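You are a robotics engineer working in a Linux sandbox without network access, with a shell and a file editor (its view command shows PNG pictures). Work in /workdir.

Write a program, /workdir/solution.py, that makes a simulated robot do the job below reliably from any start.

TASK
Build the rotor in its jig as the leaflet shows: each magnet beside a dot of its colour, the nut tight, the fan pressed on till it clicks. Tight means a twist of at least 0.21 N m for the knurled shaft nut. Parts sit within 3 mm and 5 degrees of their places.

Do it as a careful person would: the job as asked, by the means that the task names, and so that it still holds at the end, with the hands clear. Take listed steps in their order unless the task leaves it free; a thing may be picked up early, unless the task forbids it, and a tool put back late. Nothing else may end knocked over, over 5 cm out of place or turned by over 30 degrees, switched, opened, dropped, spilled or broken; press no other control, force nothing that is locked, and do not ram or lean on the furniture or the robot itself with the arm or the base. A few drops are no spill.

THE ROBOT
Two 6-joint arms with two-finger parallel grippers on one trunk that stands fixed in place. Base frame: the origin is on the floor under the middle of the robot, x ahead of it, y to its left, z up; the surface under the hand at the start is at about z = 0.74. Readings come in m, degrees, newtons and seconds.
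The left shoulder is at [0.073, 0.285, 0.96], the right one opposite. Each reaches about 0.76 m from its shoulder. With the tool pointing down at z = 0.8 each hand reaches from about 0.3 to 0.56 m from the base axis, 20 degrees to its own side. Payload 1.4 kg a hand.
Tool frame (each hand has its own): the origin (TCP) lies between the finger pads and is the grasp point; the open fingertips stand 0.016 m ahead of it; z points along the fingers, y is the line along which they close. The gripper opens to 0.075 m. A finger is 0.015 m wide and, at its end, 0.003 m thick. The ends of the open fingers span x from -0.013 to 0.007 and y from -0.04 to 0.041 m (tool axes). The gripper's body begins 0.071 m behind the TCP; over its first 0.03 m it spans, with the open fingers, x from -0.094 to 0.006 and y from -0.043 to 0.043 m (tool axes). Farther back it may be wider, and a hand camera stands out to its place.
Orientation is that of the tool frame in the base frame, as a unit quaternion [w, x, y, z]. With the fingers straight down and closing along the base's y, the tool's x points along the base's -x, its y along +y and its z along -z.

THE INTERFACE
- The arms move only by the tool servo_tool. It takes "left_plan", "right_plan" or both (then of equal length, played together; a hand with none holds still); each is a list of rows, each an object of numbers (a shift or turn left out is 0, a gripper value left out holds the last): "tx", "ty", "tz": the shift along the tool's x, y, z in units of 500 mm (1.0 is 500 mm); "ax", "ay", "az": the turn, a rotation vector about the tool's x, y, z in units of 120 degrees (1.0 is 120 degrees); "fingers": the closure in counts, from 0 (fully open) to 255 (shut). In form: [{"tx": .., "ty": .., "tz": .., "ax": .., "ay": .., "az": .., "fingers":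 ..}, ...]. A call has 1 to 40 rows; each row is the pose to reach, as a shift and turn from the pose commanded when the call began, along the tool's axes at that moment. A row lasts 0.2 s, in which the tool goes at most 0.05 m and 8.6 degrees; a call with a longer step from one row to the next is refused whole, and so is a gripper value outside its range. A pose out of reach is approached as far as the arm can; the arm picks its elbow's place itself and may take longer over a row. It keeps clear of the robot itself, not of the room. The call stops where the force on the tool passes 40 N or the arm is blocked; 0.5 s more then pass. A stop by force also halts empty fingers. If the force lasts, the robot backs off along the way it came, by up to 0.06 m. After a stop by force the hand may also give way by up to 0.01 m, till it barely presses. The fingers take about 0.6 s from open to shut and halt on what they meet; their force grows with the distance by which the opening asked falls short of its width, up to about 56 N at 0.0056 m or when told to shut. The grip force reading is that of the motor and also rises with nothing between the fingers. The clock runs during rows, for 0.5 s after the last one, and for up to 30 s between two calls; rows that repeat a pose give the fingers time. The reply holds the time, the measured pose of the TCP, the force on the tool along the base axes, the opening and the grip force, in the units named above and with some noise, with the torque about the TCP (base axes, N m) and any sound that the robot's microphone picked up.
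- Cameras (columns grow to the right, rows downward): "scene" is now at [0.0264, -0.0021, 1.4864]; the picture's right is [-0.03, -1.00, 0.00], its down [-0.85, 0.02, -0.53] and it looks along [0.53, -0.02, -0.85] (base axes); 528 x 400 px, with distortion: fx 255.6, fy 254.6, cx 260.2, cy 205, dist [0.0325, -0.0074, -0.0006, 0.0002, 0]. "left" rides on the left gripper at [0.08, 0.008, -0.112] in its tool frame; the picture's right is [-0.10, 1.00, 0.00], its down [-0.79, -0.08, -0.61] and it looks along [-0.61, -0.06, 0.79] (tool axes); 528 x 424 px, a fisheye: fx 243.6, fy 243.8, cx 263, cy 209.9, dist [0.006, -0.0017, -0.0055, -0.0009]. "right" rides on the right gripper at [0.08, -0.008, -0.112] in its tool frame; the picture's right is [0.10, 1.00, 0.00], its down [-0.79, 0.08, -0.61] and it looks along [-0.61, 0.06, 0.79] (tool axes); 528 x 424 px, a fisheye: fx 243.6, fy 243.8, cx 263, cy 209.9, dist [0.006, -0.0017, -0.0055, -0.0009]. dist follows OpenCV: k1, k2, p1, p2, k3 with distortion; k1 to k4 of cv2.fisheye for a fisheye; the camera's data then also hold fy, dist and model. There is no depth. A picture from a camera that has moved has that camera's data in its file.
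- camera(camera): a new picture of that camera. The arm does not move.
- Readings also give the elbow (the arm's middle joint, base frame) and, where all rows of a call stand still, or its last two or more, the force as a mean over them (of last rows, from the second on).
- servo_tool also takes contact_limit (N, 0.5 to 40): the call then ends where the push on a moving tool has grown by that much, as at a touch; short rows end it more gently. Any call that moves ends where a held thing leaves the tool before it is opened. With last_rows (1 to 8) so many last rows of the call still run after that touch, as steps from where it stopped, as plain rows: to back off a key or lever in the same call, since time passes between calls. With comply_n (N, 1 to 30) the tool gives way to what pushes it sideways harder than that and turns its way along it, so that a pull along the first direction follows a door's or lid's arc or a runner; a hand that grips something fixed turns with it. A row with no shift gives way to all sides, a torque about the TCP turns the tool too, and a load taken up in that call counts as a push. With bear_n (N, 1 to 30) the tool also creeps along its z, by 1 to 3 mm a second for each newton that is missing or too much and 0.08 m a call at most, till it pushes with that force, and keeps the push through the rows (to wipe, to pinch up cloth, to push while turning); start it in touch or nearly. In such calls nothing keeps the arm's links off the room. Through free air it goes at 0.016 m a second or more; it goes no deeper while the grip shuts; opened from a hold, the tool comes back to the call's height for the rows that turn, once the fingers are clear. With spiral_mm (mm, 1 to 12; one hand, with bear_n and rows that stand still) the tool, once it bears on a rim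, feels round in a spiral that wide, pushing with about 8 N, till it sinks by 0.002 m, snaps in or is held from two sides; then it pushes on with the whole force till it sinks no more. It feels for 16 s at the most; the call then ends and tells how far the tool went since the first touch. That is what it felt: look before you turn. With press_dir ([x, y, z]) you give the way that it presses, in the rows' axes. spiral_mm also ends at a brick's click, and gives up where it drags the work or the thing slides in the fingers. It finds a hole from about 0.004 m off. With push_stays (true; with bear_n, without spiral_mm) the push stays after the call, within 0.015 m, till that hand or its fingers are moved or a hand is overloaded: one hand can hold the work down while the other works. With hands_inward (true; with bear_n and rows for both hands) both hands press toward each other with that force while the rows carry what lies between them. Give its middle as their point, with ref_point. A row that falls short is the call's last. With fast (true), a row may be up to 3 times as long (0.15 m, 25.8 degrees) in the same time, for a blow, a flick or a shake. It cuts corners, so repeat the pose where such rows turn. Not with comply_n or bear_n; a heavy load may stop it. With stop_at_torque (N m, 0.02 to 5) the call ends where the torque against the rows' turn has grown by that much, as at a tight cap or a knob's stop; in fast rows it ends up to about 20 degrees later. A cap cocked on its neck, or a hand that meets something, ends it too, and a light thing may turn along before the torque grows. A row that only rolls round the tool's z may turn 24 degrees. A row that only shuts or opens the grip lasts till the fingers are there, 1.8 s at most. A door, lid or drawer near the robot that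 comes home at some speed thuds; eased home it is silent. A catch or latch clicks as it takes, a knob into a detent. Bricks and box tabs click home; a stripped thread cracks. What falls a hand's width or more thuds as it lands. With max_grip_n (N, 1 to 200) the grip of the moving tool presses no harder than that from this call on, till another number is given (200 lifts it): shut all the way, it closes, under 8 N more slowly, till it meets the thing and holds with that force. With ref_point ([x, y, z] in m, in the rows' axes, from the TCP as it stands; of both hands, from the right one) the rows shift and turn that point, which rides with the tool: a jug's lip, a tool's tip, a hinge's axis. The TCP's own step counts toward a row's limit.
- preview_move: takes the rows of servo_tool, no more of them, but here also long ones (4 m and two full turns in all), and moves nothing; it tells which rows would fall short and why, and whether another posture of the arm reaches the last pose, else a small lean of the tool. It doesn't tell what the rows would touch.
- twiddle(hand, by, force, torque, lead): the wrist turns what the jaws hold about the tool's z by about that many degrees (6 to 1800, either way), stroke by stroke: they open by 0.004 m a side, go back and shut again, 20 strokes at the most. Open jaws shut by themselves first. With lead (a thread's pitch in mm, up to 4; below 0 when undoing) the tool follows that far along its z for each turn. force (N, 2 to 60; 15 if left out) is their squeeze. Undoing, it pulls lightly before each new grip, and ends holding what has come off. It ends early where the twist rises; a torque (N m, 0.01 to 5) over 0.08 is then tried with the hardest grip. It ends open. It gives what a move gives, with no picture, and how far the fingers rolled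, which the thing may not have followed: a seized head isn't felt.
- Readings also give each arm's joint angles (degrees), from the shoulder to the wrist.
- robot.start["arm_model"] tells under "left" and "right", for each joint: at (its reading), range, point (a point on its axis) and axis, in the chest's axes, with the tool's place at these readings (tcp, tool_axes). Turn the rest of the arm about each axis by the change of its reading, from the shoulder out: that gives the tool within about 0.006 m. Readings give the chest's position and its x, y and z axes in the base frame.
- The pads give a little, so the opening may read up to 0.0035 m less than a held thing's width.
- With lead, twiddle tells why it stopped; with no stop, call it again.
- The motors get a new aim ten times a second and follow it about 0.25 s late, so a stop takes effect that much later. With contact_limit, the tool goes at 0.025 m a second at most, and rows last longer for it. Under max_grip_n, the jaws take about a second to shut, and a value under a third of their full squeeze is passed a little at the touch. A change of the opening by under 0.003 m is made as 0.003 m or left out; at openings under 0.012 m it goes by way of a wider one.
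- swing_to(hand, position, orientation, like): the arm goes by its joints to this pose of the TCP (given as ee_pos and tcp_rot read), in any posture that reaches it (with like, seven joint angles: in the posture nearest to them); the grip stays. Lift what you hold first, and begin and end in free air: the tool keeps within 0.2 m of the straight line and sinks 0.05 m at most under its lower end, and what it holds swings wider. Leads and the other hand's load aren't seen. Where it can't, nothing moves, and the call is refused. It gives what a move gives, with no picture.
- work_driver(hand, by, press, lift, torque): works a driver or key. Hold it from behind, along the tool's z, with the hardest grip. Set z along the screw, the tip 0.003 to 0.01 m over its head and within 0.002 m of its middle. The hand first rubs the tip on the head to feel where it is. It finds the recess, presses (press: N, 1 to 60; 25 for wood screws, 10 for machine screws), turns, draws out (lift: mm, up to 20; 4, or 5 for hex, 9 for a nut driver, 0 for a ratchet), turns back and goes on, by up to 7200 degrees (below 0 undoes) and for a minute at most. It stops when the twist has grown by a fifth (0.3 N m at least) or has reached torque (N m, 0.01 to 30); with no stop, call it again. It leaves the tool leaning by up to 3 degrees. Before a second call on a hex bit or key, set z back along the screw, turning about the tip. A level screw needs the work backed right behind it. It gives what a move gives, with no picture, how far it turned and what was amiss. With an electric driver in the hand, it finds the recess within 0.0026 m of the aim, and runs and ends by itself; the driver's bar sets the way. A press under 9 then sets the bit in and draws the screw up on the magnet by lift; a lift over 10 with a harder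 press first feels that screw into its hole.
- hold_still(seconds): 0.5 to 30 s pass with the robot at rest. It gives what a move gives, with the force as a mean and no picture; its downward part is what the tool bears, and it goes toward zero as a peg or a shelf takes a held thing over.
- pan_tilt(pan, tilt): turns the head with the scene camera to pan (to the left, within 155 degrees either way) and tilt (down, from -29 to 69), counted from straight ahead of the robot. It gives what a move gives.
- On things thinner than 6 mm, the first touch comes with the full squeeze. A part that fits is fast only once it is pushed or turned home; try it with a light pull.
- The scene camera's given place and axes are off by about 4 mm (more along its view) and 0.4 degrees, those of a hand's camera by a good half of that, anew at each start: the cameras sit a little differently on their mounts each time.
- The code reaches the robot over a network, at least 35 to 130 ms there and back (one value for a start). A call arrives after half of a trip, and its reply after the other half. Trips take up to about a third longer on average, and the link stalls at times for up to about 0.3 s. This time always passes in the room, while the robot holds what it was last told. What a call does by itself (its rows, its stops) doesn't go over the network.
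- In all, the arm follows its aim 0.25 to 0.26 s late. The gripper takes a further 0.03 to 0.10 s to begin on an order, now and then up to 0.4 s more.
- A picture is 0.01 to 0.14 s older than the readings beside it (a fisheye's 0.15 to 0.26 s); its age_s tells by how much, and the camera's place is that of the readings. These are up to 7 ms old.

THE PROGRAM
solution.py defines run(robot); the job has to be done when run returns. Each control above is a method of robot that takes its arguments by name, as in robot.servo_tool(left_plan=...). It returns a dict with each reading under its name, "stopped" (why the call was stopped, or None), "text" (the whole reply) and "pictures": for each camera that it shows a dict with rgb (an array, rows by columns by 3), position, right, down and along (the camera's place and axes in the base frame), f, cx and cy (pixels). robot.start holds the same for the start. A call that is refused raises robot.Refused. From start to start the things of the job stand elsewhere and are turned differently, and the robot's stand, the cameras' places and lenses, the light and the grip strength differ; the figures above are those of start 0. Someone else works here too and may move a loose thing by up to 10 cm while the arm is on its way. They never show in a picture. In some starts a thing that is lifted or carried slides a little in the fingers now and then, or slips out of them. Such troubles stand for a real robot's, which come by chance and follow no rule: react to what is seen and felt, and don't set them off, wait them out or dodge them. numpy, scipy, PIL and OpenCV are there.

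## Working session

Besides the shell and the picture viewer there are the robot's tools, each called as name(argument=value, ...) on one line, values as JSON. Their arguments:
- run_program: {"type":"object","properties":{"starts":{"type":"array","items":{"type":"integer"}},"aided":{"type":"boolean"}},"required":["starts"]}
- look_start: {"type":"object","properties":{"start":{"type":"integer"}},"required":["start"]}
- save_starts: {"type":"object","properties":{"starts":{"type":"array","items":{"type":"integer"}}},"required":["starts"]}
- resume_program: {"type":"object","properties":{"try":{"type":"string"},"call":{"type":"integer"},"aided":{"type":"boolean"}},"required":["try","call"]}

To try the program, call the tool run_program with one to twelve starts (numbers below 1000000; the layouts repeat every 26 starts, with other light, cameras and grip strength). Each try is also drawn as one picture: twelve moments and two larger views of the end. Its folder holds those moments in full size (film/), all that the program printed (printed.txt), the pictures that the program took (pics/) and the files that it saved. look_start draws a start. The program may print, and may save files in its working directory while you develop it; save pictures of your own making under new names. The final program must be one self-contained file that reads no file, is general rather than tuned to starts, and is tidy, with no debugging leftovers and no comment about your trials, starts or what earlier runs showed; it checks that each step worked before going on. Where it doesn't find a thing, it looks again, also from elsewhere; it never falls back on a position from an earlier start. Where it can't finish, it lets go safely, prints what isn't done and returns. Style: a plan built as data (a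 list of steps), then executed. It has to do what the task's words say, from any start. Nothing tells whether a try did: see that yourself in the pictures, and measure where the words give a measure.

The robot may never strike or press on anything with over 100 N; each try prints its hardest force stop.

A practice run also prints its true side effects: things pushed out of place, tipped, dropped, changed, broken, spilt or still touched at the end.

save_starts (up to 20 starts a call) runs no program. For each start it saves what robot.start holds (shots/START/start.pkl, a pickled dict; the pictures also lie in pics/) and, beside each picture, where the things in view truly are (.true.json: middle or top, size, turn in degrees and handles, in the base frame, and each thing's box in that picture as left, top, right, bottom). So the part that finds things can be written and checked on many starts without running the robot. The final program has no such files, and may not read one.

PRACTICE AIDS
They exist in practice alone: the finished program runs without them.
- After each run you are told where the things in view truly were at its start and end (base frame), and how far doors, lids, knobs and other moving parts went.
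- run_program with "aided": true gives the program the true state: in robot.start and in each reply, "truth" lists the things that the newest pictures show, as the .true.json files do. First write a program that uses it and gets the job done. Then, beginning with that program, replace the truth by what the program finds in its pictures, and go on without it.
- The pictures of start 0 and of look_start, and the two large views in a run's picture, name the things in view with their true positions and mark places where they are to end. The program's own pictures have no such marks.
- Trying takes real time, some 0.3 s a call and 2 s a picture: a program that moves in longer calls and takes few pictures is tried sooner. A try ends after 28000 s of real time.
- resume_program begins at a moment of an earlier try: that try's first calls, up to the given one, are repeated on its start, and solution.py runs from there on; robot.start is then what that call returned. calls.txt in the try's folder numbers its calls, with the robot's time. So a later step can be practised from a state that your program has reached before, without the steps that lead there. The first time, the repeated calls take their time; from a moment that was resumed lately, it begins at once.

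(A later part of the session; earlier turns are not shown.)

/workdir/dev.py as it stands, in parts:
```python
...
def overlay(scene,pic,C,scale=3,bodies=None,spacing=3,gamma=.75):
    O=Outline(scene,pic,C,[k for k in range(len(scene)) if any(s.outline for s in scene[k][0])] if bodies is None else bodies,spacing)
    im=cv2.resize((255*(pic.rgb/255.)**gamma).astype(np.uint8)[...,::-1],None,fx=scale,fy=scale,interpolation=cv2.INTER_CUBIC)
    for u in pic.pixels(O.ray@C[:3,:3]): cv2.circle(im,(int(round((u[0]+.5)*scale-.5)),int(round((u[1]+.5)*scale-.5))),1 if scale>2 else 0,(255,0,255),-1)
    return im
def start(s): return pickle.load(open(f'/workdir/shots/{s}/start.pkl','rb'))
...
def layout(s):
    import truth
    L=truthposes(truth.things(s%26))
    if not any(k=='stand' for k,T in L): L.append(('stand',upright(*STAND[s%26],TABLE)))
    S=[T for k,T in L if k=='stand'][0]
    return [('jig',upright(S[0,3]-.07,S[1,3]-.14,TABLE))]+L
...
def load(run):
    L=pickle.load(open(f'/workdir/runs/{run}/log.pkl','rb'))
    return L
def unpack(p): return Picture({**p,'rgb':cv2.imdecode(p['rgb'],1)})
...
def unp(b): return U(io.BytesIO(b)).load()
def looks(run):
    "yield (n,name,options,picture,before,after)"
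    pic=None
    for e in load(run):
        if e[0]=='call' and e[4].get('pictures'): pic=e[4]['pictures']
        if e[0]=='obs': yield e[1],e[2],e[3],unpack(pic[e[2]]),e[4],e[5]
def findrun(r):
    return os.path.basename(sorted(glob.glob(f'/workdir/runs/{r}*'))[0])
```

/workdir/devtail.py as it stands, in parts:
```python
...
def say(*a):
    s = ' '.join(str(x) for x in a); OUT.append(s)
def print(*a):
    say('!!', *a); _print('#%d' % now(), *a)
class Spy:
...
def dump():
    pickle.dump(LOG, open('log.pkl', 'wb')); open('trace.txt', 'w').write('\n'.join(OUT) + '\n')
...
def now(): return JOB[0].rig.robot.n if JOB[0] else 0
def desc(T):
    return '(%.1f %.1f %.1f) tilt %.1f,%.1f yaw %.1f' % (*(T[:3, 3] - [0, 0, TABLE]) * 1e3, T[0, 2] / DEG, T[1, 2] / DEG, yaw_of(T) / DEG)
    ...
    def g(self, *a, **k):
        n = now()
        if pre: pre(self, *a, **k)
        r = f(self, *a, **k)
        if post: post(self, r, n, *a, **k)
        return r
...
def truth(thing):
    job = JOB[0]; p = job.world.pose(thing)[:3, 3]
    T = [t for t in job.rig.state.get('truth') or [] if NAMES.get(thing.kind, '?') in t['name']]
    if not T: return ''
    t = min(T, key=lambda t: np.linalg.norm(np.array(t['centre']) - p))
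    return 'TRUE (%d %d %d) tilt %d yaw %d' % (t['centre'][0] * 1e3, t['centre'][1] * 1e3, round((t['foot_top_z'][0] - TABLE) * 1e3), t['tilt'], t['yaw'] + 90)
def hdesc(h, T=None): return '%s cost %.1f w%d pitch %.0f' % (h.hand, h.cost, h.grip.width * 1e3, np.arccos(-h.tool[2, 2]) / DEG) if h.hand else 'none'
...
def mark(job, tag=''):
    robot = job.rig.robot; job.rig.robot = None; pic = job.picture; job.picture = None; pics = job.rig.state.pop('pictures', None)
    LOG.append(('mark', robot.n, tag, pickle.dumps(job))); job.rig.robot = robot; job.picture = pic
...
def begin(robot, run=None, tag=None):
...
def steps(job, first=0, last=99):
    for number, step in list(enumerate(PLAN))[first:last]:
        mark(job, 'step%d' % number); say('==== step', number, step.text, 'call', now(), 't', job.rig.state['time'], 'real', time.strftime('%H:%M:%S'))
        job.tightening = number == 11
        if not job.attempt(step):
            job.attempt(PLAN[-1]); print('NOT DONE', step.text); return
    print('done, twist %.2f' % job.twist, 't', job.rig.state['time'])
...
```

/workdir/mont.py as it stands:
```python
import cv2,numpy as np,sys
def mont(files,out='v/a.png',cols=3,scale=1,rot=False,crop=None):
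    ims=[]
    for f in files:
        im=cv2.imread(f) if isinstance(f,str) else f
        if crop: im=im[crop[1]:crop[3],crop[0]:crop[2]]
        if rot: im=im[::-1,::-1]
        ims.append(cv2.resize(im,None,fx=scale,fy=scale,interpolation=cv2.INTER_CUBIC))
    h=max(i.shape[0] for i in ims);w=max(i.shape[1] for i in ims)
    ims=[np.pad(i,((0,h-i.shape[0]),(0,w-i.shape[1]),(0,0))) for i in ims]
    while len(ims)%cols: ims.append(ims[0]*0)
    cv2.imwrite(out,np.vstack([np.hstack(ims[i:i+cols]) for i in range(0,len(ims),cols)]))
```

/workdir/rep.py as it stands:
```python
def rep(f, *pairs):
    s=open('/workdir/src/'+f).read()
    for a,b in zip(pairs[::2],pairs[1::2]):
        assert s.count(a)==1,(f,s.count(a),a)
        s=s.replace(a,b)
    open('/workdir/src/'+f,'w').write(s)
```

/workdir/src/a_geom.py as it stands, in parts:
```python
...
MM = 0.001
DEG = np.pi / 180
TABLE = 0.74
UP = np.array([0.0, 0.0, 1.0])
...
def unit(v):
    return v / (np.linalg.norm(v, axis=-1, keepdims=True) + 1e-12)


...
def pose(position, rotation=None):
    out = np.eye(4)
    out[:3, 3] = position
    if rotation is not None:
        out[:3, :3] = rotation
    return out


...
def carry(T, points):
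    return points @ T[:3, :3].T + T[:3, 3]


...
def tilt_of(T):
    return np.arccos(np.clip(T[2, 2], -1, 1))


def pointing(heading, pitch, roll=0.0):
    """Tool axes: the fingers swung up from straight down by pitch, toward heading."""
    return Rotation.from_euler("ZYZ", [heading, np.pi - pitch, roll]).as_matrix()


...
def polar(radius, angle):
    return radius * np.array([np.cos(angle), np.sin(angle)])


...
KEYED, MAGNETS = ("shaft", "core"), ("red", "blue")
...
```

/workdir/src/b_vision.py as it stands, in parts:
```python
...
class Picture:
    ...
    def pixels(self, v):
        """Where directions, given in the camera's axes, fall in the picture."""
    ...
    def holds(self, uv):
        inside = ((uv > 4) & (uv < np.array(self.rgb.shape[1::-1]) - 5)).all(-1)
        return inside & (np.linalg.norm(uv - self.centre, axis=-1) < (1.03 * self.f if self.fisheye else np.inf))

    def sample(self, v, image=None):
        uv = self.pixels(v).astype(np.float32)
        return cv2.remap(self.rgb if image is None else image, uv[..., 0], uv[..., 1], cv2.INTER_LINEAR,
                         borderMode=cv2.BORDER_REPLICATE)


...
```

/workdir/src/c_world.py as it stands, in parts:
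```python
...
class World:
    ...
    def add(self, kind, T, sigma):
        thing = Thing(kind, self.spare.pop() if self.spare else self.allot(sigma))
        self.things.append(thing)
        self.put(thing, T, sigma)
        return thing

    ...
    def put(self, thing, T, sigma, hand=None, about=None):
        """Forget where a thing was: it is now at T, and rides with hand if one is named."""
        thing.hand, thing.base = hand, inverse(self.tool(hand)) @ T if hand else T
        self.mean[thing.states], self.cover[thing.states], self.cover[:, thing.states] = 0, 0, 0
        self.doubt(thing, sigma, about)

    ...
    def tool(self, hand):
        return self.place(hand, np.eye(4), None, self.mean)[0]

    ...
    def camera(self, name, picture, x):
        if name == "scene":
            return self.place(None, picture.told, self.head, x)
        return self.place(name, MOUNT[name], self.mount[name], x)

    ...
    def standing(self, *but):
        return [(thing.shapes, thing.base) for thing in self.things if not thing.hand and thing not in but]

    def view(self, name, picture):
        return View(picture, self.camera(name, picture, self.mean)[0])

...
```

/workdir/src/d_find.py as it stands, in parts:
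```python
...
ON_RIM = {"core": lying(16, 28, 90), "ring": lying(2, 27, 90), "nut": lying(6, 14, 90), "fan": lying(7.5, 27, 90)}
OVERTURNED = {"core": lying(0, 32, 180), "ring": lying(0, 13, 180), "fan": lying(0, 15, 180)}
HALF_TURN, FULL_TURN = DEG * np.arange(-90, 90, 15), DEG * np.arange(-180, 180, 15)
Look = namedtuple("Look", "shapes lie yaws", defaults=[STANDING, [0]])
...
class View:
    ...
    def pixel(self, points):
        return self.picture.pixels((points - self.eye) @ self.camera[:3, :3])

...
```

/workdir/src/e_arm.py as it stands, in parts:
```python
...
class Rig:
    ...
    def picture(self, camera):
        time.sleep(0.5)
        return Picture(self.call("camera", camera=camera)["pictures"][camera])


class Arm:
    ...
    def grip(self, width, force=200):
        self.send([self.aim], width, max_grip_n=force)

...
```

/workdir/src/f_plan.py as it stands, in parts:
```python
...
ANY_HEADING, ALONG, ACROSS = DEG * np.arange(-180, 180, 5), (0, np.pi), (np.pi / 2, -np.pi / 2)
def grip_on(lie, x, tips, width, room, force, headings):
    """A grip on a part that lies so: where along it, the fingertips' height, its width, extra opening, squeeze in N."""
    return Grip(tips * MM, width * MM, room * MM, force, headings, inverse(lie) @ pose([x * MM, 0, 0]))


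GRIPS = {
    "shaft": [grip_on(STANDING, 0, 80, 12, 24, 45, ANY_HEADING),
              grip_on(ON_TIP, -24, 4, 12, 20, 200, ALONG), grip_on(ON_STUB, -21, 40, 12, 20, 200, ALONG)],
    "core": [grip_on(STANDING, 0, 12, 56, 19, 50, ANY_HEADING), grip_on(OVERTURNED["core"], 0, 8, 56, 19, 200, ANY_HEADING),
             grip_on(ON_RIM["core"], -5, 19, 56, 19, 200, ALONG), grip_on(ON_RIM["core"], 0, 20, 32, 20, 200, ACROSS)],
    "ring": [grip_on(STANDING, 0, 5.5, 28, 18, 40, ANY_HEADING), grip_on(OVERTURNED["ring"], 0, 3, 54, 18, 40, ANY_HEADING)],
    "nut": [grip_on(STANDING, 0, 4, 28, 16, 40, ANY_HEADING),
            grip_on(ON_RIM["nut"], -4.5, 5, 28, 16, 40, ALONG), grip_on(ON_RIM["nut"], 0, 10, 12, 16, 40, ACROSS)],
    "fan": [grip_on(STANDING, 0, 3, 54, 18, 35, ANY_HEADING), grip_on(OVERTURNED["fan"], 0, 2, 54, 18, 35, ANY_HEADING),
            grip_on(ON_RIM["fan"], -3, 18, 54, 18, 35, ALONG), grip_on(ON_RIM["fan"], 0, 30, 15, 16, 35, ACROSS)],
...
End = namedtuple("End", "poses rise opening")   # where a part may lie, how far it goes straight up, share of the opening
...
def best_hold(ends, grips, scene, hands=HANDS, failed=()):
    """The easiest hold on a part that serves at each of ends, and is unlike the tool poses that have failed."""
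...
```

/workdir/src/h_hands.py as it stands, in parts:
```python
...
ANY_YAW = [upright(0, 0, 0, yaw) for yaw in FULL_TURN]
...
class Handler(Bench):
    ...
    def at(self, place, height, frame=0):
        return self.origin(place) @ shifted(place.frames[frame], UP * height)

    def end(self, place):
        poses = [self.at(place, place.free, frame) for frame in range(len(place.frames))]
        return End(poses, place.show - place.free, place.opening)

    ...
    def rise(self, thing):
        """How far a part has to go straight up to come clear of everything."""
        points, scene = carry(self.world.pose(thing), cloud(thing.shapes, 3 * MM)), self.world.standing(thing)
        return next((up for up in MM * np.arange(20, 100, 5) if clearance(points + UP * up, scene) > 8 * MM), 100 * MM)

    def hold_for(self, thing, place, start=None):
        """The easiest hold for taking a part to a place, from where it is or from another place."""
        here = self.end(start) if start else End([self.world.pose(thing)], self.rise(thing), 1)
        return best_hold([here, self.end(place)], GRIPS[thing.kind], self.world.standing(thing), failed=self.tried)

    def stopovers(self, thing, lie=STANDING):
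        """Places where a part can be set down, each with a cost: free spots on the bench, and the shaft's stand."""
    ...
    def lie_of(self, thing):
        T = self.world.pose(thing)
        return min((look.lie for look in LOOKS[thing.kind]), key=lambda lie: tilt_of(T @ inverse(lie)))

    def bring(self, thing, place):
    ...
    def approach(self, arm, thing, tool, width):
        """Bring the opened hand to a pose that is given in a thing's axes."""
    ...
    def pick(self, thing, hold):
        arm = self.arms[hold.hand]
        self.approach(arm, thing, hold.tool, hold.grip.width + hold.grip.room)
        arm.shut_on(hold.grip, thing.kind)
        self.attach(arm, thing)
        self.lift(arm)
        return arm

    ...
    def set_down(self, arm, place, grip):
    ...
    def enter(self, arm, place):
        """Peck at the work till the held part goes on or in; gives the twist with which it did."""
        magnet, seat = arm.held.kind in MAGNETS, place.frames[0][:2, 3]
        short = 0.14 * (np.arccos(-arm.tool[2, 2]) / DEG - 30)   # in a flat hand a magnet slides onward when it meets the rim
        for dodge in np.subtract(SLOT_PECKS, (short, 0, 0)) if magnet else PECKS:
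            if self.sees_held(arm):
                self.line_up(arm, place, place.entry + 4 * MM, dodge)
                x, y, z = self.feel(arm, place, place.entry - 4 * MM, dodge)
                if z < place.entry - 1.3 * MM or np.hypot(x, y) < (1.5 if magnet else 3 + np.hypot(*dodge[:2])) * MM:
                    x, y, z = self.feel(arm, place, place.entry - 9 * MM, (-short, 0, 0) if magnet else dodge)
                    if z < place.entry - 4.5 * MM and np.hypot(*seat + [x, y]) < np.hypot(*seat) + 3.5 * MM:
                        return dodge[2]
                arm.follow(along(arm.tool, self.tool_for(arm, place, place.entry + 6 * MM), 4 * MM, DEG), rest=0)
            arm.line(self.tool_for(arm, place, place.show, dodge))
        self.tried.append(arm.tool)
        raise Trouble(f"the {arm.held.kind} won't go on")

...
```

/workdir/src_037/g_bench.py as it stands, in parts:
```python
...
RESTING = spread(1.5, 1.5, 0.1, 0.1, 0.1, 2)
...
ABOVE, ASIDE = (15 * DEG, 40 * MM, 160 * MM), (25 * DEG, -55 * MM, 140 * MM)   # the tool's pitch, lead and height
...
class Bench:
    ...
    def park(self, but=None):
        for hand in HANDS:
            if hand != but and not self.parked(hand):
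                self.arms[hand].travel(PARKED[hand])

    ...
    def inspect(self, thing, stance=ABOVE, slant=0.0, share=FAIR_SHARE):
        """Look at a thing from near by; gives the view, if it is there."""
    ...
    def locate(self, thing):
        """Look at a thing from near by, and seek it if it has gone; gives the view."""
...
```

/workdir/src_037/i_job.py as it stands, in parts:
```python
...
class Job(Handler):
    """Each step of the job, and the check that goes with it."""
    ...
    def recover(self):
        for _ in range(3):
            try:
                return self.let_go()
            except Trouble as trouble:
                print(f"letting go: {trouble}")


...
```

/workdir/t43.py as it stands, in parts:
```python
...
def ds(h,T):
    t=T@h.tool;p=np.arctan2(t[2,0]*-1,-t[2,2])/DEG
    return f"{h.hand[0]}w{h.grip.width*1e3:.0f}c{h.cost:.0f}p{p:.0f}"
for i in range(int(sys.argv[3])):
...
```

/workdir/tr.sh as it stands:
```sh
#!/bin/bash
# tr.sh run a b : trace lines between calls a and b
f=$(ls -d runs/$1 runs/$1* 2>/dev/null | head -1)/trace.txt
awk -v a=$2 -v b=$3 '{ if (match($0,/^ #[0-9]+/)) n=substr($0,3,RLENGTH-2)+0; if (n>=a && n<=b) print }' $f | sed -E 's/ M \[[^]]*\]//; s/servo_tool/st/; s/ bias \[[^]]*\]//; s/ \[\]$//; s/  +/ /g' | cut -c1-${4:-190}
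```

```bash
cd /workdir && python3 - <<'E'
from rep import rep
rep('d_find.py','FULL_TURN = DEG * np.arange(-90, 90, 15), DEG * np.arange(-180, 180, 15)','FULL_TURN = DEG * np.arange(-90, 90, 15), DEG * np.arange(0, 360, 15)')
rep('h_hands.py','''        here = self.end(start) if start else End([self.world.pose(thing)], self.rise(thing), 1)
''','''        T = self.world.pose(thing)
        here = self.end(start) if start else End(T @ ANY_YAW[:None if T[2, 2] < -0.7 else 1], self.rise(thing), 1)
''','''        arm = self.arms[hold.hand]
        self.approach(arm, thing, hold.tool, hold.grip.width + hold.grip.room)
''','''        arm, thing.base = self.arms[hold.hand], thing.base @ ANY_YAW[hold.picks[0]]
        self.approach(arm, thing, hold.tool, hold.grip.width + hold.grip.room)
''')
rep('f_plan.py','0, 8, 56, 19, 200, ANY_HEADING)','0, 8, 56, 19, 200, ALONG)','0, 3, 54, 18, 40, ANY_HEADING)],\n    "nut"','0, 3, 54, 18, 40, ALONG)],\n    "nut"','0, 2, 54, 18, 35, ANY_HEADING)','0, 2, 54, 18, 35, ALONG)')
E
cat > t47.py <<'E'
# planner: turn by 90 degrees. t47 kind FROM TO n
from dev import *
class FR:
    Refused=Exception
    def __init__(s,st): s.start=st
kind=sys.argv[1]
def L(n):
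    l=globals()[n];return l[kind] if isinstance(l,dict) else l
a,b=L(sys.argv[2]),L(sys.argv[3])
def ds(h,T):
    t=T@h.tool;p=np.arctan2(t[2,0]*-1,-t[2,2])/DEG
    return f"{h.hand[0]}w{h.grip.width*1e3:.0f}c{h.cost:.0f}p{p:.0f}"
for s in range(int(sys.argv[4])):
    job=Job(FR(start(s)));w=job.world;t0=time.time()
    for k,T in layout(s):
        t=w.add(k,T,RESTING)
        if k not in MAGNETS: job.part[k]=t
    t=job.part[kind];T=w.pose(t)@a;w.put(t,T,RESTING);out=[]
    for c,stop in job.stopovers(t,b):
        h=best_hold([End(T@ANY_YAW,job.rise(t),1),job.end(stop)],[g._replace(headings=ALONG if len(g.headings)>2 else g.headings) for g in GRIPS[kind]],w.standing(t))
        out.append(ds(h,T@ANY_YAW[h.picks[0]])+'>'+ds(h,job.at(stop,0,h.picks[1])).split('p')[1] if h.hand else '-')
    print(s,(T[:2,3]*1e3).round(),'%.0fs'%(time.time()-t0),*out,flush=True)
E
for a in "fan STANDING ON_RIM" "fan OVERTURNED ON_RIM" "ring OVERTURNED ON_RIM" "core OVERTURNED ON_RIM" "nut STANDING ON_RIM" "fan ON_RIM OVERTURNED"; do echo $a; python3 t47.py $a 6; done
```

```text
fan STANDING ON_RIM
0 [ 665. -308.] 1s - rw54c5p48>-42 rw54c4p48>-42 - rw54c3p48>-42
1 [ 784. -278.] 0s - - - - -
2 [ 673. -160.] 0s rw54c3p48>-42 rw54c8p48>-42 rw54c3p48>-42 - rw54c3p48>-42
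3 [ 711. -230.] 0s rw54c4p48>-42 rw54c5p48>-42 rw54c4p48>-42 - rw54c4p50>-40
4 [655. -88.] 1s rw54c7p48>-42 - rw54c5p48>-42 - rw54c5p48>-42
5 [ 685. -360.] 1s rw54c6p50>-40 rw54c9p50>-40 rw54c5p50>-40 - rw54c6p50>-40
fan OVERTURNED ON_RIM
0 [ 665. -308.] 1s - rw54c5p48>-42 rw54c4p48>-42 - rw54c3p48>-42
1 [ 784. -278.] 0s - - - - -
2 [ 673. -160.] 0s rw54c3p48>-42 rw54c8p48>-42 rw54c3p48>-42 - rw54c3p48>-42
3 [ 711. -230.] 0s rw54c4p48>-42 rw54c5p48>-42 rw54c4p48>-42 - rw54c4p48>-42
4 [655. -88.] 1s rw54c7p48>-42 - rw54c5p48>-42 - rw54c5p48>-42
5 [ 685. -360.] 1s rw54c6p50>-40 rw54c9p50>-40 rw54c6p50>-40 - rw54c6p50>-40
ring OVERTURNED ON_RIM
0 [ 614. -154.] 2s - rw54c11p45>-45 rw54c10p45>-45 - rw54c9p45>-45
1 [ 650. -150.] 1s rw54c6p48>-42 rw54c8p48>-42 rw54c5p48>-42 - rw54c5p48>-42
2 [430. 221.] 1s lw54c4p48>-42 lw54c4p48>-42 lw54c5p48>-42 lw54c4p48>-42 rw54c7p48>-42
3 [457. 223.] 1s lw54c3p48>-42 lw54c3p48>-42 lw54c4p48>-42 lw54c3p48>-42 rw54c7p48>-42
4 [489. 452.] 1s lw54c4p48>-42 lw54c3p48>-42 lw54c5p48>-42 lw54c3p48>-42 -
5 [482.  43.] 1s lw54c4p48>-42 lw54c3p48>-42 rw54c3p48>-42 lw54c3p48>-42 rw54c3p48>-42
core OVERTURNED ON_RIM
0 [344.  42.] 1s lw56c4p50>-40 lw56c4p50>-40 rw56c3p48>-42 lw56c3p48>-42 rw56c3p48>-42
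1 [498.  67.] 1s lw56c3p50>-40 lw56c3p50>-40 rw56c3p50>-40 lw56c3p48>-42 rw56c3p50>-40
2 [647.  39.] 2s lw56c8p45>-45 lw56c8p45>-45 rw56c9p53>-38 lw56c8p45>-45 rw56c9p53>-38
3 [430.   9.] 2s rw56c4p48>-42 lw56c3p50>-40 rw56c3p48>-42 lw56c3p48>-42 rw56c3p50>-40
4 [387.  75.] 1s rw56c4p48>-42 lw56c3p50>-40 rw56c3p50>-40 lw56c3p48>-42 rw56c3p50>-40
5 [ 447. -160.] 1s rw56c4p50>-40 lw56c3p50>-40 rw56c3p50>-40 lw56c3p50>-40 rw56c3p50>-40
nut STANDING ON_RIM
0 [ 589. -225.] 2s - rw28c11p52>-37 rw28c10p52>-37 - rw28c8p52>-37
1 [ 588. -253.] 2s rw28c15p50>-40 rw28c16p50>-40 rw28c14p50>-40 - rw28c14p50>-40
2 [619. -86.] 1s rw28c8p52>-37 rw28c12p52>-37 rw28c8p52>-37 - rw28c8p52>-37
3 [ 600. -118.] 2s rw28c8p52>-37 rw28c9p52>-37 rw28c8p52>-37 - rw28c8p52>-37
4 [685.  14.] 0s rw28c40p52>-37 - rw28c38p52>-37 - rw28c38p52>-37
5 [ 662. -109.] 1s rw28c13p50>-40 rw28c17p50>-40 rw28c13p50>-40 - rw28c13p50>-40
fan ON_RIM OVERTURNED
0 [ 667. -315.] 1s - - - - -
1 [ 782. -271.] 1s - - - - -
2 [ 673. -153.] 1s - - - - -
3 [ 717. -234.] 0s - - - - -
4 [660. -82.] 2s - - - - -
5 [ 682. -353.] 2s - - - - -/workdir/src/f_plan.py:96: RuntimeWarning: invalid value encountered in arccos
  lean = ((np.arccos(-T[..., 2, 2]) / DEG - 27) / 15) ** 2 / len(ends)
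```

```bash
cd /workdir && python3 - <<'E'
from rep import rep
rep('f_plan.py','lean = ((np.arccos(-T[..., 2, 2]) / DEG - 27) / 15) ** 2 / len(ends)','lean = ((pitch_of(T) / DEG - 27) / 15) ** 2 / len(ends)')
rep('a_geom.py','''def pointing(''','''def pitch_of(tool):
    return np.arccos(np.clip(-tool[..., 2, 2], -1, 1))


def pointing(''')
rep('h_hands.py','(np.arccos(-arm.tool[2, 2]) / DEG - 30)','(pitch_of(arm.tool) / DEG - 30)')
E
cat > x2.py <<'E'

def topple(job, thing, lie):
    T = job.world.pose(thing); k = thing.kind
    if T[2, 2] > 0.7: poses, grips = T @ ANY_YAW, [GRIPS[k][0]._replace(headings=ALONG)]
    else: poses, grips = [T], [grip_on(ON_RIM[k], 3, 18, 54 if k == 'fan' else 56, 18, 35 if k == 'fan' else 200, ALONG)]
    ways = [(h.cost, h, stop) for c, stop in job.stopovers(thing, lie) for h in [best_hold([End(poses, job.rise(thing), 1), job.end(stop)], grips, job.world.standing(thing))]]
    cost, hold, stop = min(ways, key=lambda w: w[0])
    say('topple', thing.kind, hdesc(hold))
    arm = job.pick(thing, hold)
    job.set_down(arm, stop._replace(frames=[stop.frames[hold.picks[1]]]), hold.grip)
    for stance, slant in ((ABOVE, 0), (ABOVE, -40 * DEG), (ABOVE, 40 * DEG), (ASIDE, 0)): job.inspect(thing, stance, slant)
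    say('PIC', thing.kind, now(), desc(job.world.pose(thing)), truth(thing))
    job.park(); job.rig.picture('scene'); mark(job, '%s%d' % (k, tilt_of(lie) / DEG + .5))
    say('MARK', k, now())
def run(robot):
    try:
        job = begin(robot); steps(job, 0, 1)
        for kind in ('fan', 'core', 'nut'):
            try:
                thing = job.part[kind]; job.locate(thing); job.tried.clear()
                topple(job, thing, ON_RIM[kind])
                if kind != 'nut': topple(job, thing, OVERTURNED[kind])
            except Trouble as t: print(kind, t); job.recover()
            except Exception: print(traceback.format_exc())
        job.park(); job.rig.picture('scene')
    except Exception: print(traceback.format_exc())
    dump()
E
./build.sh x2.py
```

```text
1943 solution.py
```

run_program(starts=[3,5], aided=true)

```text
start 3: the program ran to its end; ended at 152 s after 88 calls; force stops 0; side effects: none; picture: runs/039_start3/film.png
truly, at the start (base frame, m): collared shaft middle [0.44, 0.122, 0.797], turned 103.0 degrees; slotted core middle [0.43, 0.009, 0.756], turned 153.0 degrees; brass end ring middle [0.457, 0.223, 0.747], turned -119.0 degrees; red magnet middle [0.422, -0.076, 0.761], turned -86.0 degrees; blue magnet middle [0.426, -0.123, 0.761], turned -86.0 degrees; red magnet middle [0.43, -0.17, 0.761], turned -86.0 degrees; blue magnet middle [0.47, -0.073, 0.761], turned -86.0 degrees; red magnet middle [0.474, -0.119, 0.761], turned -86.0 degrees; blue magnet middle [0.477, -0.166, 0.761], turned -86.0 degrees; knurled shaft nut middle [0.6, -0.118, 0.746], turned 76.0 degrees; cooling fan middle [0.711, -0.23, 0.747], turned -125.0 degrees; magnet holder middle [0.45, -0.121, 0.747], turned -86.0 degrees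; shaft holder middle [0.605, 0.19, 0.754], turned -90.0 degrees
truly, at the end (base frame, m): collared shaft middle [0.44, 0.122, 0.797], turned 103.0 degrees; slotted core middle [0.439, 0.069, 0.768], turned -178.0 degrees; brass end ring middle [0.457, 0.223, 0.747], turned -119.0 degrees; red magnet middle [0.422, -0.076, 0.761], turned -86.0 degrees; blue magnet middle [0.426, -0.123, 0.761], turned -86.0 degrees; red magnet middle [0.43, -0.17, 0.761], turned -86.0 degrees; blue magnet middle [0.47, -0.073, 0.761], turned -86.0 degrees; red magnet middle [0.474, -0.119, 0.761], turned -86.0 degrees; blue magnet middle [0.477, -0.166, 0.761], turned -86.0 degrees; knurled shaft nut middle [0.34, -0.149, 0.754], turned -149.0 degrees; cooling fan middle [0.678, -0.15, 0.747], turned -133.0 degrees
#20 done, twist 0.00 t 38.4
#27 fan the fan isn't where it was
#46 core the core slipped out of the fingers

start 5: the program ran to its end; ended at 308 s after 196 calls; force stops 0; side effects: none; picture: runs/039_start5/film.png
truly, at the start (base frame, m): collared shaft middle [0.643, -0.242, 0.797], turned -162.0 degrees; slotted core middle [0.447, -0.16, 0.756], turned 141.0 degrees; brass end ring middle [0.482, 0.043, 0.747], turned -167.0 degrees; red magnet middle [0.483, -0.277, 0.761], turned -95.0 degrees; blue magnet middle [0.479, -0.324, 0.761], turned -95.0 degrees; red magnet middle [0.475, -0.371, 0.761], turned -95.0 degrees; blue magnet middle [0.531, -0.281, 0.761], turned -95.0 degrees; red magnet middle [0.527, -0.328, 0.761], turned -95.0 degrees; blue magnet middle [0.523, -0.375, 0.761], turned -95.0 degrees; knurled shaft nut middle [0.662, -0.109, 0.746], turned -147.0 degrees; cooling fan middle [0.685, -0.36, 0.747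], turned 24.0 degrees; magnet holder middle [0.503, -0.326, 0.747], turned -95.0 degrees; shaft holder middle [0.605, 0.04, 0.754], turned -90.0 degrees
truly, at the end (base frame, m): collared shaft middle [0.643, -0.242, 0.797], turned -162.0 degrees; slotted core middle [0.427, 0.257, 0.756], turned 161.0 degrees; brass end ring middle [0.482, 0.043, 0.747], turned -167.0 degrees; red magnet middle [0.483, -0.277, 0.761], turned -95.0 degrees; blue magnet middle [0.479, -0.324, 0.761], turned -95.0 degrees; red magnet middle [0.475, -0.371, 0.761], turned -95.0 degrees; blue magnet middle [0.531, -0.281, 0.761], turned -95.0 degrees; red magnet middle [0.527, -0.328, 0.761], turned -95.0 degrees; blue magnet middle [0.523, -0.375, 0.761], turned -95.0 degrees; knurled shaft nut middle [0.391, -0.27, 0.754], turned 165.0 degrees; cooling fan middle [0.387, -0.097, 0.767], turned 46.0 degrees; magnet holder middle [0.503, -0.326, 0.747], turned -95.0 degrees
#20 done, twist 0.00 t 33.1
#58 Traceback (most recent call last):
  File "solution.py", line 1938, in run
    if kind != 'nut': topple(job, thing, OVERTURNED[kind])
                      ~~~~~~^^^^^^^^^^^^^^^^^^^^^^^^^^^^^^
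  File "solution.py", line 1925, in topple
    arm = job.pick(thing, hold)
  File "solution.py", line 1435, in pick
    arm, thing.base = self.arms[hold.hand], thing.base @ ANY_YAW[hold.picks[0]]
                      ~~~~~~~~~^^^^^^^^^^^
KeyError: None
```

```bash
cd /workdir && grep -E "PIC|MARK|topple|!!|located" runs/039_start3/trace.txt runs/039_start5/trace.txt | cut -c1-200; cat sv.py; cat t39.py
```

```text
runs/039_start3/trace.txt:!! done, twist 0.00 t 38.4
runs/039_start3/trace.txt:located fan (707.7 -234.6 -0.0) tilt -0.0,0.0 yaw 0.0 TRUE (711 -230 0) tilt 0 yaw -35 
runs/039_start3/trace.txt:topple fan right cost 3.3 w54 pitch 48
runs/039_start3/trace.txt:!! fan the fan isn't where it was
runs/039_start3/trace.txt:located core (425.1 4.5 -0.0) tilt 0.0,0.0 yaw -120.0 TRUE (430 9 0) tilt 0 yaw 243 ['red', 'blue', 'red', 'blue', 'red', 'blue']
runs/039_start3/trace.txt:topple core right cost 2.7 w56 pitch 50
runs/039_start3/trace.txt:!! core the core slipped out of the fingers
runs/039_start3/trace.txt:located nut (593.7 -127.6 -0.0) tilt 0.0,0.0 yaw -0.0 TRUE (600 -118 0) tilt 0 yaw 166 
runs/039_start3/trace.txt:topple nut right cost 7.7 w28 pitch 52
runs/039_start3/trace.txt:PIC nut 85 (333.0 -155.2 14.0) tilt -28.6,49.6 yaw -60.0 TRUE (340 -149 -1) tilt 90 yaw -59
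runs/039_start3/trace.txt:MARK nut 87
runs/039_start5/trace.txt:!! done, twist 0.00 t 33.1
runs/039_start5/trace.txt:located fan (681.0 -362.9 -0.0) tilt -0.0,-0.0 yaw 0.0 TRUE (685 -360 0) tilt 0 yaw 114 
runs/039_start5/trace.txt:topple fan right cost 4.6 w54 pitch 48
runs/039_start5/trace.txt:PIC fan 56 (390.6 -98.8 27.0) tilt -40.7,40.4 yaw -44.8 TRUE (387 -97 -7) tilt 90 yaw 136
runs/039_start5/trace.txt:MARK fan 58
runs/039_start5/trace.txt:topple fan none
runs/039_start5/trace.txt:!! Traceback (most recent call last):
runs/039_start5/trace.txt:    if kind != 'nut': topple(job, thing, OVERTURNED[kind])
runs/039_start5/trace.txt:  File "solution.py", line 1925, in topple
runs/039_start5/trace.txt:located core (444.7 -157.7 0.0) tilt 0.0,0.0 yaw -128.0 TRUE (447 -160 0) tilt 0 yaw 231 ['red', 'blue', 'red', 'blue', 'red', 'blue']
runs/039_start5/trace.txt:topple core right cost 3.3 w56 pitch 48
runs/039_start5/trace.txt:PIC core 101 (394.1 -254.5 28.0) tilt -14.8,-55.3 yaw 75.0 TRUE (390 -271 -3) tilt 90 yaw 75
runs/039_start5/trace.txt:MARK core 103
runs/039_start5/trace.txt:topple core left cost 19.6 w56 pitch 145
runs/039_start5/trace.txt:PIC core 154 (420.0 270.0 32.0) tilt 0.0,0.0 yaw 0.0 TRUE (427 257 0) tilt 180 yaw 251
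runs/039_start5/trace.txt:MARK core 156
runs/039_start5/trace.txt:located nut (660.2 -107.3 -0.2) tilt 0.0,-0.0 yaw 0.0 TRUE (662 -109 0) tilt 0 yaw -57 
runs/039_start5/trace.txt:topple nut right cost 10.3 w28 pitch 50
runs/039_start5/trace.txt:PIC nut 193 (391.6 -264.2 14.0) tilt -14.8,-55.3 yaw 75.0 TRUE (391 -270 0) tilt 90 yaw 255
runs/039_start5/trace.txt:MARK nut 195
# sv.py run n,n,.. [half] [scale] [raw|before|both] [focus kind]
from dev import *
run=findrun(sys.argv[1]);ns=[int(a) for a in sys.argv[2].split(',')]
half=int(sys.argv[3]) if len(sys.argv)>3 else 100;scale=int(sys.argv[4]) if len(sys.argv)>4 else 3
mode=sys.argv[5] if len(sys.argv)>5 else 'after';focus=sys.argv[6] if len(sys.argv)>6 else None
ims=[]
for n,name,k,pic,b,a in looks(run):
    if n not in ns: continue
    w=unp(b if mode=='before' else a)
    if name!='scene': w.note(name,pic.told@inverse(MOUNT[name]))
    v=w.view(name,pic)
    p=carry(w.pose([t for t in w.things if t.kind==focus][0]),np.array([0,0,.02])) if focus else carry(w.tool(name),np.array([0.01,0,.03])) if name!='scene' else w.things[2].base[:3,3]
    u=v.pixel(p)
    for m in (['raw','after'] if mode=='both' else [mode]):
        im=overlay(w.scene(),pic,v.camera,scale,bodies=[] if m=='raw' else None)
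        im=cv2.getRectSubPix(im,(2*half*scale,2*half*scale),(int(u[0]*scale),int(u[1]*scale)))
        im=np.ascontiguousarray(im if name=='scene' else im[::-1,::-1]);cv2.putText(im,str(n),(5,20),0,.7,(0,255,255),2);ims.append(im)
mont(ims,'v/a.png',cols=min(len(ims),max(1,1500//(2*half*scale))))
# crops around a world point: t39 run x,y,z a b half scale
from dev import *
run=findrun(sys.argv[1]);p=np.array([float(x) for x in sys.argv[2].split(',')])*MM+UP*TABLE;a,b=int(sys.argv[3]),int(sys.argv[4]);half=int(sys.argv[5]);sc=int(sys.argv[6]);ims=[];w=None
for e in load(run):
    if e[0]=='call' and e[4].get('pictures') and a<=e[1]<=b and len(ims)<12:
        name,d=list(e[4]['pictures'].items())[0];pic=unpack(d);v=(p-pic.told[:3,3])@pic.told[:3,:3];u=pic.pixels(v)
        if not pic.holds(u): continue
        im=overlay([],pic,pic.told,sc,bodies=[]);im=cv2.getRectSubPix(im,(2*half*sc,2*half*sc),(int(u[0]*sc),int(u[1]*sc)))
        im=np.ascontiguousarray(im if name=='scene' else im[::-1,::-1]);cv2.putText(im,'%d %s'%(e[1],name),(5,20),0,.6,(0,255,255),2);ims.append(im)
mont(ims,'v/a.png',cols=6)
```

```bash
cd /workdir && cat > t48.py <<'E'
# crops: t48 half scale run:x,y,z:a:b ...
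from dev import *
half,sc=int(sys.argv[1]),int(sys.argv[2]);ims=[]
for spec in sys.argv[3:]:
    run,p,a,b=spec.split(':');run=findrun(run);p=np.array([float(x) for x in p.split(',')])*MM+UP*TABLE;a,b=int(a),int(b)
    for e in load(run):
        if e[0]=='call' and e[4].get('pictures') and a<=e[1]<=b:
            name,d=list(e[4]['pictures'].items())[0];pic=unpack(d);v=(p-pic.told[:3,3])@pic.told[:3,:3];u=pic.pixels(v)
            if not pic.holds(u): continue
            s=sc*(2 if name=='scene' else 1)
            im=overlay([],pic,pic.told,s,bodies=[]);im=cv2.getRectSubPix(im,(2*half*sc,2*half*sc),(int(u[0]*s),int(u[1]*s)))
            im=np.ascontiguousarray(im if name=='scene' else im[::-1,::-1]);cv2.putText(im,'%d %s'%(e[1],name),(5,20),0,.6,(0,255,255),2);ims.append(im)
mont(ims,'v/a.png',cols=5)
E
python3 t48.py 50 3 039_start5:387,-97,27:45:58 039_start5:427,257,20:143:156 039_start5:391,-270,14:182:195; ./tr.sh 039_start3 20 47
```

```text
 #20 look l [-0.4 1. -1. ] ho100 ji69 st100 co68 sh67
!! done, twist 0.00 t 38.4
 #24 look r [-5. 5.5 3.3] ho100 ji91 fa95 nu93
located fan (707.7 -234.6 -0.0) tilt -0.0,0.0 yaw 0.0 TRUE (711 -230 0) tilt 0 yaw -35 
topple fan right cost 3.3 w54 pitch 48
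 #25 st r 200 F [4.8, -0.4, 0.7] w 71.9 g 0.1
 #27 look r [ 3.6 -3.1 2.3] fa0 nu73
!! fan the fan isn't where it was
 #28 st r 200 F [1.1, -0.8, 0.7] w 74.9 g 0.0
 #31 look r [ 2.4 -7.5 0.2] ho96 ji89 st97 fa0 co68 sh62 ri97 nu93
 #33 look r [ 1.9 -4.6 -0.1] ji87 st93 co75 sh62 ri97
 #35 look r [ 0.4 1.2 -0.2] ho93 ji85 st97 co63 sh68 ri94 nu95
located core (425.1 4.5 -0.0) tilt 0.0,0.0 yaw -120.0 TRUE (430 9 0) tilt 0 yaw 243 ['red', 'blue', 'red', 'blue', 'red', 'blue']
topple core right cost 2.7 w56 pitch 50
 #36 st r 200 F [1.1, 1.9, 0.0] w 74.9 g 0.2
 #38 look r [ 0.8 -4.5 -3.4] ho70 ji52 st45 co57 sh37 ri87 nu16
 #39 settle 1 [ 0.3 -1.3 -1.7]
 #40 look r [0.2 0.5 0.2] ho44 ji47 st53 co71 sh24 ri75
 #42 settle 2 [-0.3 -0. -0.4]
 #43 look r [-0.1 -0.2 -0.5] ho26 ji60 st50 co55 sh11 ri63
 #43 settle 0 [-1.1 0. -0.2]
 #44 st r 50 F [-0.6, 0.4, 0.7] w 55.4 g 48.3
attached core (424.6 4.4 -0.0) tilt -0.0,-0.2 yaw -179.3 TRUE (430 9 0) tilt 0 yaw 243
 #46 st r F [-0.5, -0.2, -1.1] w 31.7 g 0.1 ['stopped in row 3 (right hand): the held thing left the tool; the commanded pose is now the measured one']
!! core the core slipped out of the fingers
 #47 st r 200 F [0.1, 0.6, -0.5] w 43.6 g 0.0
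```

View /workdir/v/a.png

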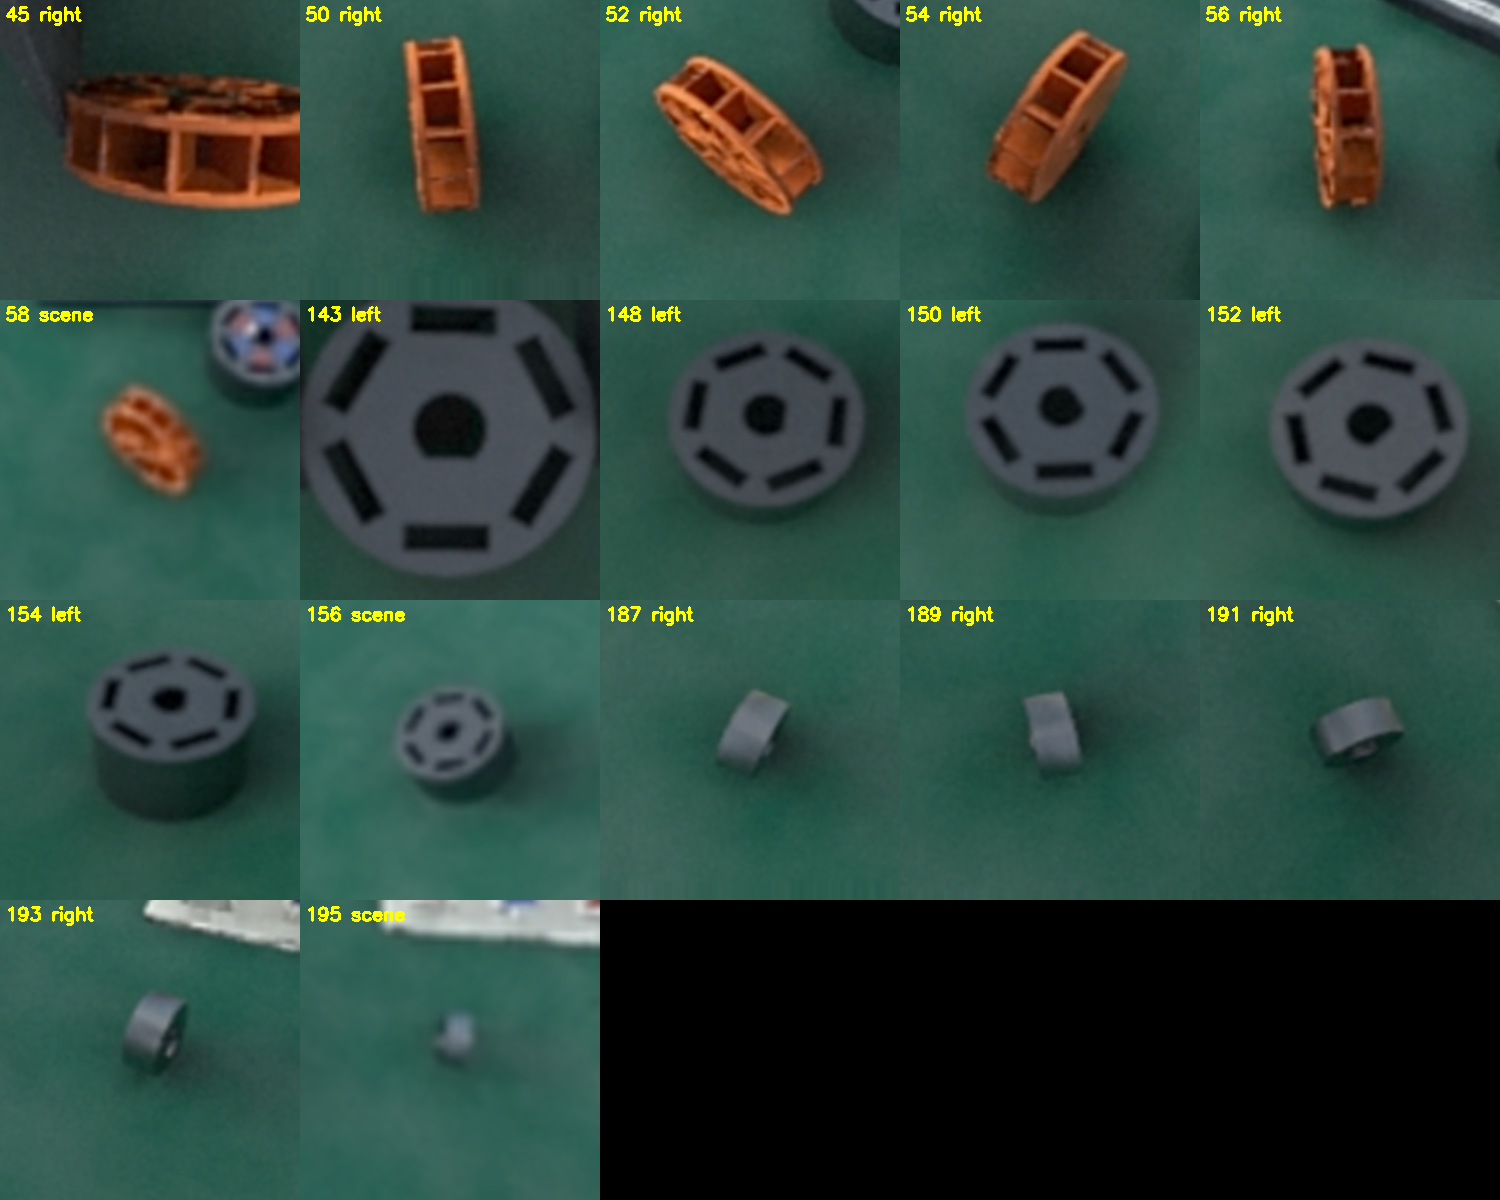

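```bash
cd /workdir && grep -nE "ring" runs/037_start2/trace.txt | grep -vE "look" | cut -c1-170 | head -30; ls runs | tr '\n' ' '; ls runs/037_start2 runs/036_start5
```

```text
428:==== step 9 lay the end ring on call 633 t 905.1 real 20:43:07
430:located ring (434.6 215.8 -0.1) tilt 0.1,-0.0 yaw -0.2 TRUE (430 221 0) tilt 0 yaw 216 
431:way ring 1.1 left cost 1.1 w28 pitch 33 direct
440:attached ring (434.6 215.6 -0.1) tilt 0.1,0.0 yaw -0.3 TRUE (431 220 0) tilt 0 yaw 216
442:!! lay the end ring on: the ring slipped out of the fingers
446:rests ring False [-56.3  57.3   0.3] TRUE (503 218 0) tilt 180 yaw 246
448:spot ring True (512.1 215.6 0.0) tilt 0.0,0.0 yaw 0.0 TRUE (503 218 0) tilt 180 yaw 246
450:spot ring True (508.2 212.8 0.0) tilt 0.0,0.0 yaw 0.0 TRUE (503 218 0) tilt 180 yaw 246
453:examined ring False (508.6 210.8 0.0) tilt -0.0,0.0 yaw 0.0 TRUE (503 218 0) tilt 180 yaw 246
455:spot ring True (511.0 213.9 0.0) tilt 0.0,0.0 yaw 0.0 TRUE (503 218 0) tilt 180 yaw 246
457:spot ring True (508.6 212.8 0.0) tilt 0.0,0.0 yaw 0.0 TRUE (503 218 0) tilt 180 yaw 246
460:examined ring False (508.7 210.6 0.0) tilt -0.0,0.0 yaw 0.0 TRUE (503 218 0) tilt 180 yaw 246
462:spot ring True (509.8 214.3 0.0) tilt 0.0,0.0 yaw 0.0 TRUE (503 218 0) tilt 180 yaw 246
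464:spot ring True (508.2 212.6 0.0) tilt 0.0,0.0 yaw 0.0 TRUE (503 218 0) tilt 180 yaw 246
467:examined ring False (508.8 210.6 0.0) tilt -0.0,0.0 yaw 0.0 TRUE (503 218 0) tilt 180 yaw 246
469:spot ring True (509.6 210.3 0.0) tilt 0.0,0.0 yaw 0.0 TRUE (503 218 0) tilt 180 yaw 246
471:spot ring True (508.6 212.9 0.0) tilt 0.0,0.0 yaw 0.0 TRUE (503 218 0) tilt 180 yaw 246
474:examined ring False (508.8 210.5 0.0) tilt -0.0,0.0 yaw 0.0 TRUE (503 218 0) tilt 180 yaw 246
476:spot ring True (512.3 225.6 0.0) tilt 0.0,0.0 yaw 0.0 TRUE (503 218 0) tilt 180 yaw 246
478:spot ring True (509.0 212.3 0.0) tilt 0.0,0.0 yaw 0.0 TRUE (503 218 0) tilt 180 yaw 246
481:examined ring False (508.9 210.7 0.0) tilt -0.0,0.0 yaw 0.0 TRUE (503 218 0) tilt 180 yaw 246
483:spot ring True (512.2 225.4 0.0) tilt 0.0,0.0 yaw 0.0 TRUE (503 218 0) tilt 180 yaw 246
485:spot ring True (508.7 212.0 0.0) tilt 0.0,0.0 yaw 0.0 TRUE (503 218 0) tilt 180 yaw 246
488:examined ring False (508.9 210.5 0.0) tilt -0.0,0.0 yaw 0.0 TRUE (503 218 0) tilt 180 yaw 246
490:spot ring True (799.9 12.6 0.0) tilt 0.0,0.0 yaw 0.0 TRUE (503 218 0) tilt 180 yaw 246
492:spot ring True (507.6 214.1 0.0) tilt 0.0,0.0 yaw 0.0 TRUE (503 218 0) tilt 180 yaw 246
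495:examined ring False (509.1 210.6 0.0) tilt -0.0,0.0 yaw 0.0 TRUE (503 218 0) tilt 180 yaw 246
496:!! lay the end ring on: the ring can't be found
499:rests ring False [-38.9 113.9   0.8] TRUE (503 218 0) tilt 180 yaw 246
501:located ring (508.6 212.4 5.1) tilt -0.2,0.3 yaw -0.0 TRUE (503 218 0) tilt 180 yaw 246 
002_start1 004_start6 005_start6 006_start6 007_start6 008_start6 009_start0 009_start1 009_start2 009_start3 009_start4 009_start5 010_start9 011_start9 012_start9 013_start9 014_start9 015_start0 015_start1 015_start2 015_start3 016_start9 017_start9 018_start0 018_start1 019_start1 020_start1 021_start9 022_start9 023_start9 024_start9 025_start9 026_start9 027_start9 028_start9 029_start9 030_start9 031_start0 031_start9 032_start0 033_start1 033_start18 033_start19 033_start3 033_start4 033_start9 034_start18 035_start0 036_start1 036_start10 036_start11 036_start18 036_start19 036_start2 036_start4 036_start5 036_start6 036_start7 036_start8 036_start9 037_start1 037_start11 037_start12 037_start13 037_start14 037_start15 037_start18 037_start2 037_start3 037_start6 037_start7 037_start9 038_start1 038_start13 038_start9 039_start3 039_start5 runs/036_start5:
calls.txt
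film
film.png
log.pkl
pics
printed.txt
solution.py
trace.txt

runs/037_start2:
calls.txt
film
film.png
log.pkl
pics
printed.txt
solution.py
trace.txt
```

```bash
cd /workdir && cat > t49.py <<'E'
# plainness of the top faces in near views
from dev import *
H={'core':32,'ring':3.7,'fan':15}
def plain(v,T,z):
    P=carry(T,MM*np.array([[*polar(r,a),z] for r in (10,12.5,15) for a in FULL_TURN]))
    F=v.picture.sample(((P-v.eye)@v.camera[:3,:3])[None],v.colours)[0]
    return np.linalg.norm(F.std(0)), np.linalg.norm(np.percentile(F,90,0)-np.percentile(F,10,0))
res={};ims=[]
def do(run,a,b,tag='',kinds=H):
    last=0;n_={}
    for n,name,k,pic,bf,af in looks(run):
        if not a<=n<=b or name=='scene' or n==last: continue
        last=n;w=unp(af)
        if any(t.hand for t in w.things): continue
        v=None
        for t in w.things:
            if t.kind in kinds:
                T=w.pose(t);cam=w.camera(name,pic,w.mean)[0];d=T[:3,3]-cam[:3,3]
                if np.linalg.norm(d)>.3 or np.linalg.norm(d)<.2 or T[2,3]>TABLE+.04 or not pic.holds(pic.pixels(d@cam[:3,:3])): continue
                ang=np.arccos(-unit(d)[2])/DEG
                if ang>45 or n_.get(t.kind,0)>3 and not tag: continue
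                n_[t.kind]=n_.get(t.kind,0)+1
                v=v or w.view(name,pic)
                res.setdefault(t.kind+tag,[]).append((ang,*plain(v,T,0 if tag and t.kind=='core' else H[t.kind])))
                if t.kind!='core' and n_[t.kind]==1 or tag and n_[t.kind]<5:
                    u=v.pixel(T[:3,3]+UP*.01);im=overlay([],pic,pic.told,2,bodies=[]);im=np.ascontiguousarray(cv2.getRectSubPix(im,(150,150),(int(u[0]*2),int(u[1]*2)))[::-1,::-1]);cv2.putText(im,'%.0f %.2f'%res[t.kind+tag][-1][:2],(3,14),0,.5,(0,255,255),1);ims.append(im)
do('037_start2',449,495,' over',['ring']);do('039_start5',147,154,' over',['core'])
for s in (1,11,12,13,14,15,18,3,6,7,9): do('037_start%d'%s,0,120)
for k,r in res.items():
    r=np.array(r);print(k,len(r));
    for lo,hi in ((0,10),(10,20),(20,30),(30,45)):
        m=(r[:,0]>=lo)&(r[:,0]<hi)
        if m.any(): print('  ',lo,hi,m.sum(),'std',np.percentile(r[m,1],[0,50,100]),'range',np.percentile(r[m,2],[0,50,100]))
mont(ims,'v/a.png',cols=10)
E
python3 t49.py
```

```text
core over 3
   10 20 3 std [0.36 0.36 0.41] range [0.92 0.94 1.09]
core 32
   10 20 16 std [0.46 0.51 0.55] range [1.13 1.53 1.65]
   20 30 6 std [0.45 0.48 0.55] range [1.1  1.43 1.68]
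   30 45 10 std [0.42 0.45 0.5 ] range [0.97 1.28 1.51]
ring 17
   10 20 3 std [0.22 0.23 0.34] range [0.52 0.52 0.83]
   20 30 9 std [0.21 0.35 0.45] range [0.4  0.82 1.11]
   30 45 5 std [0.3  0.45 0.51] range [0.73 1.06 1.24]
```

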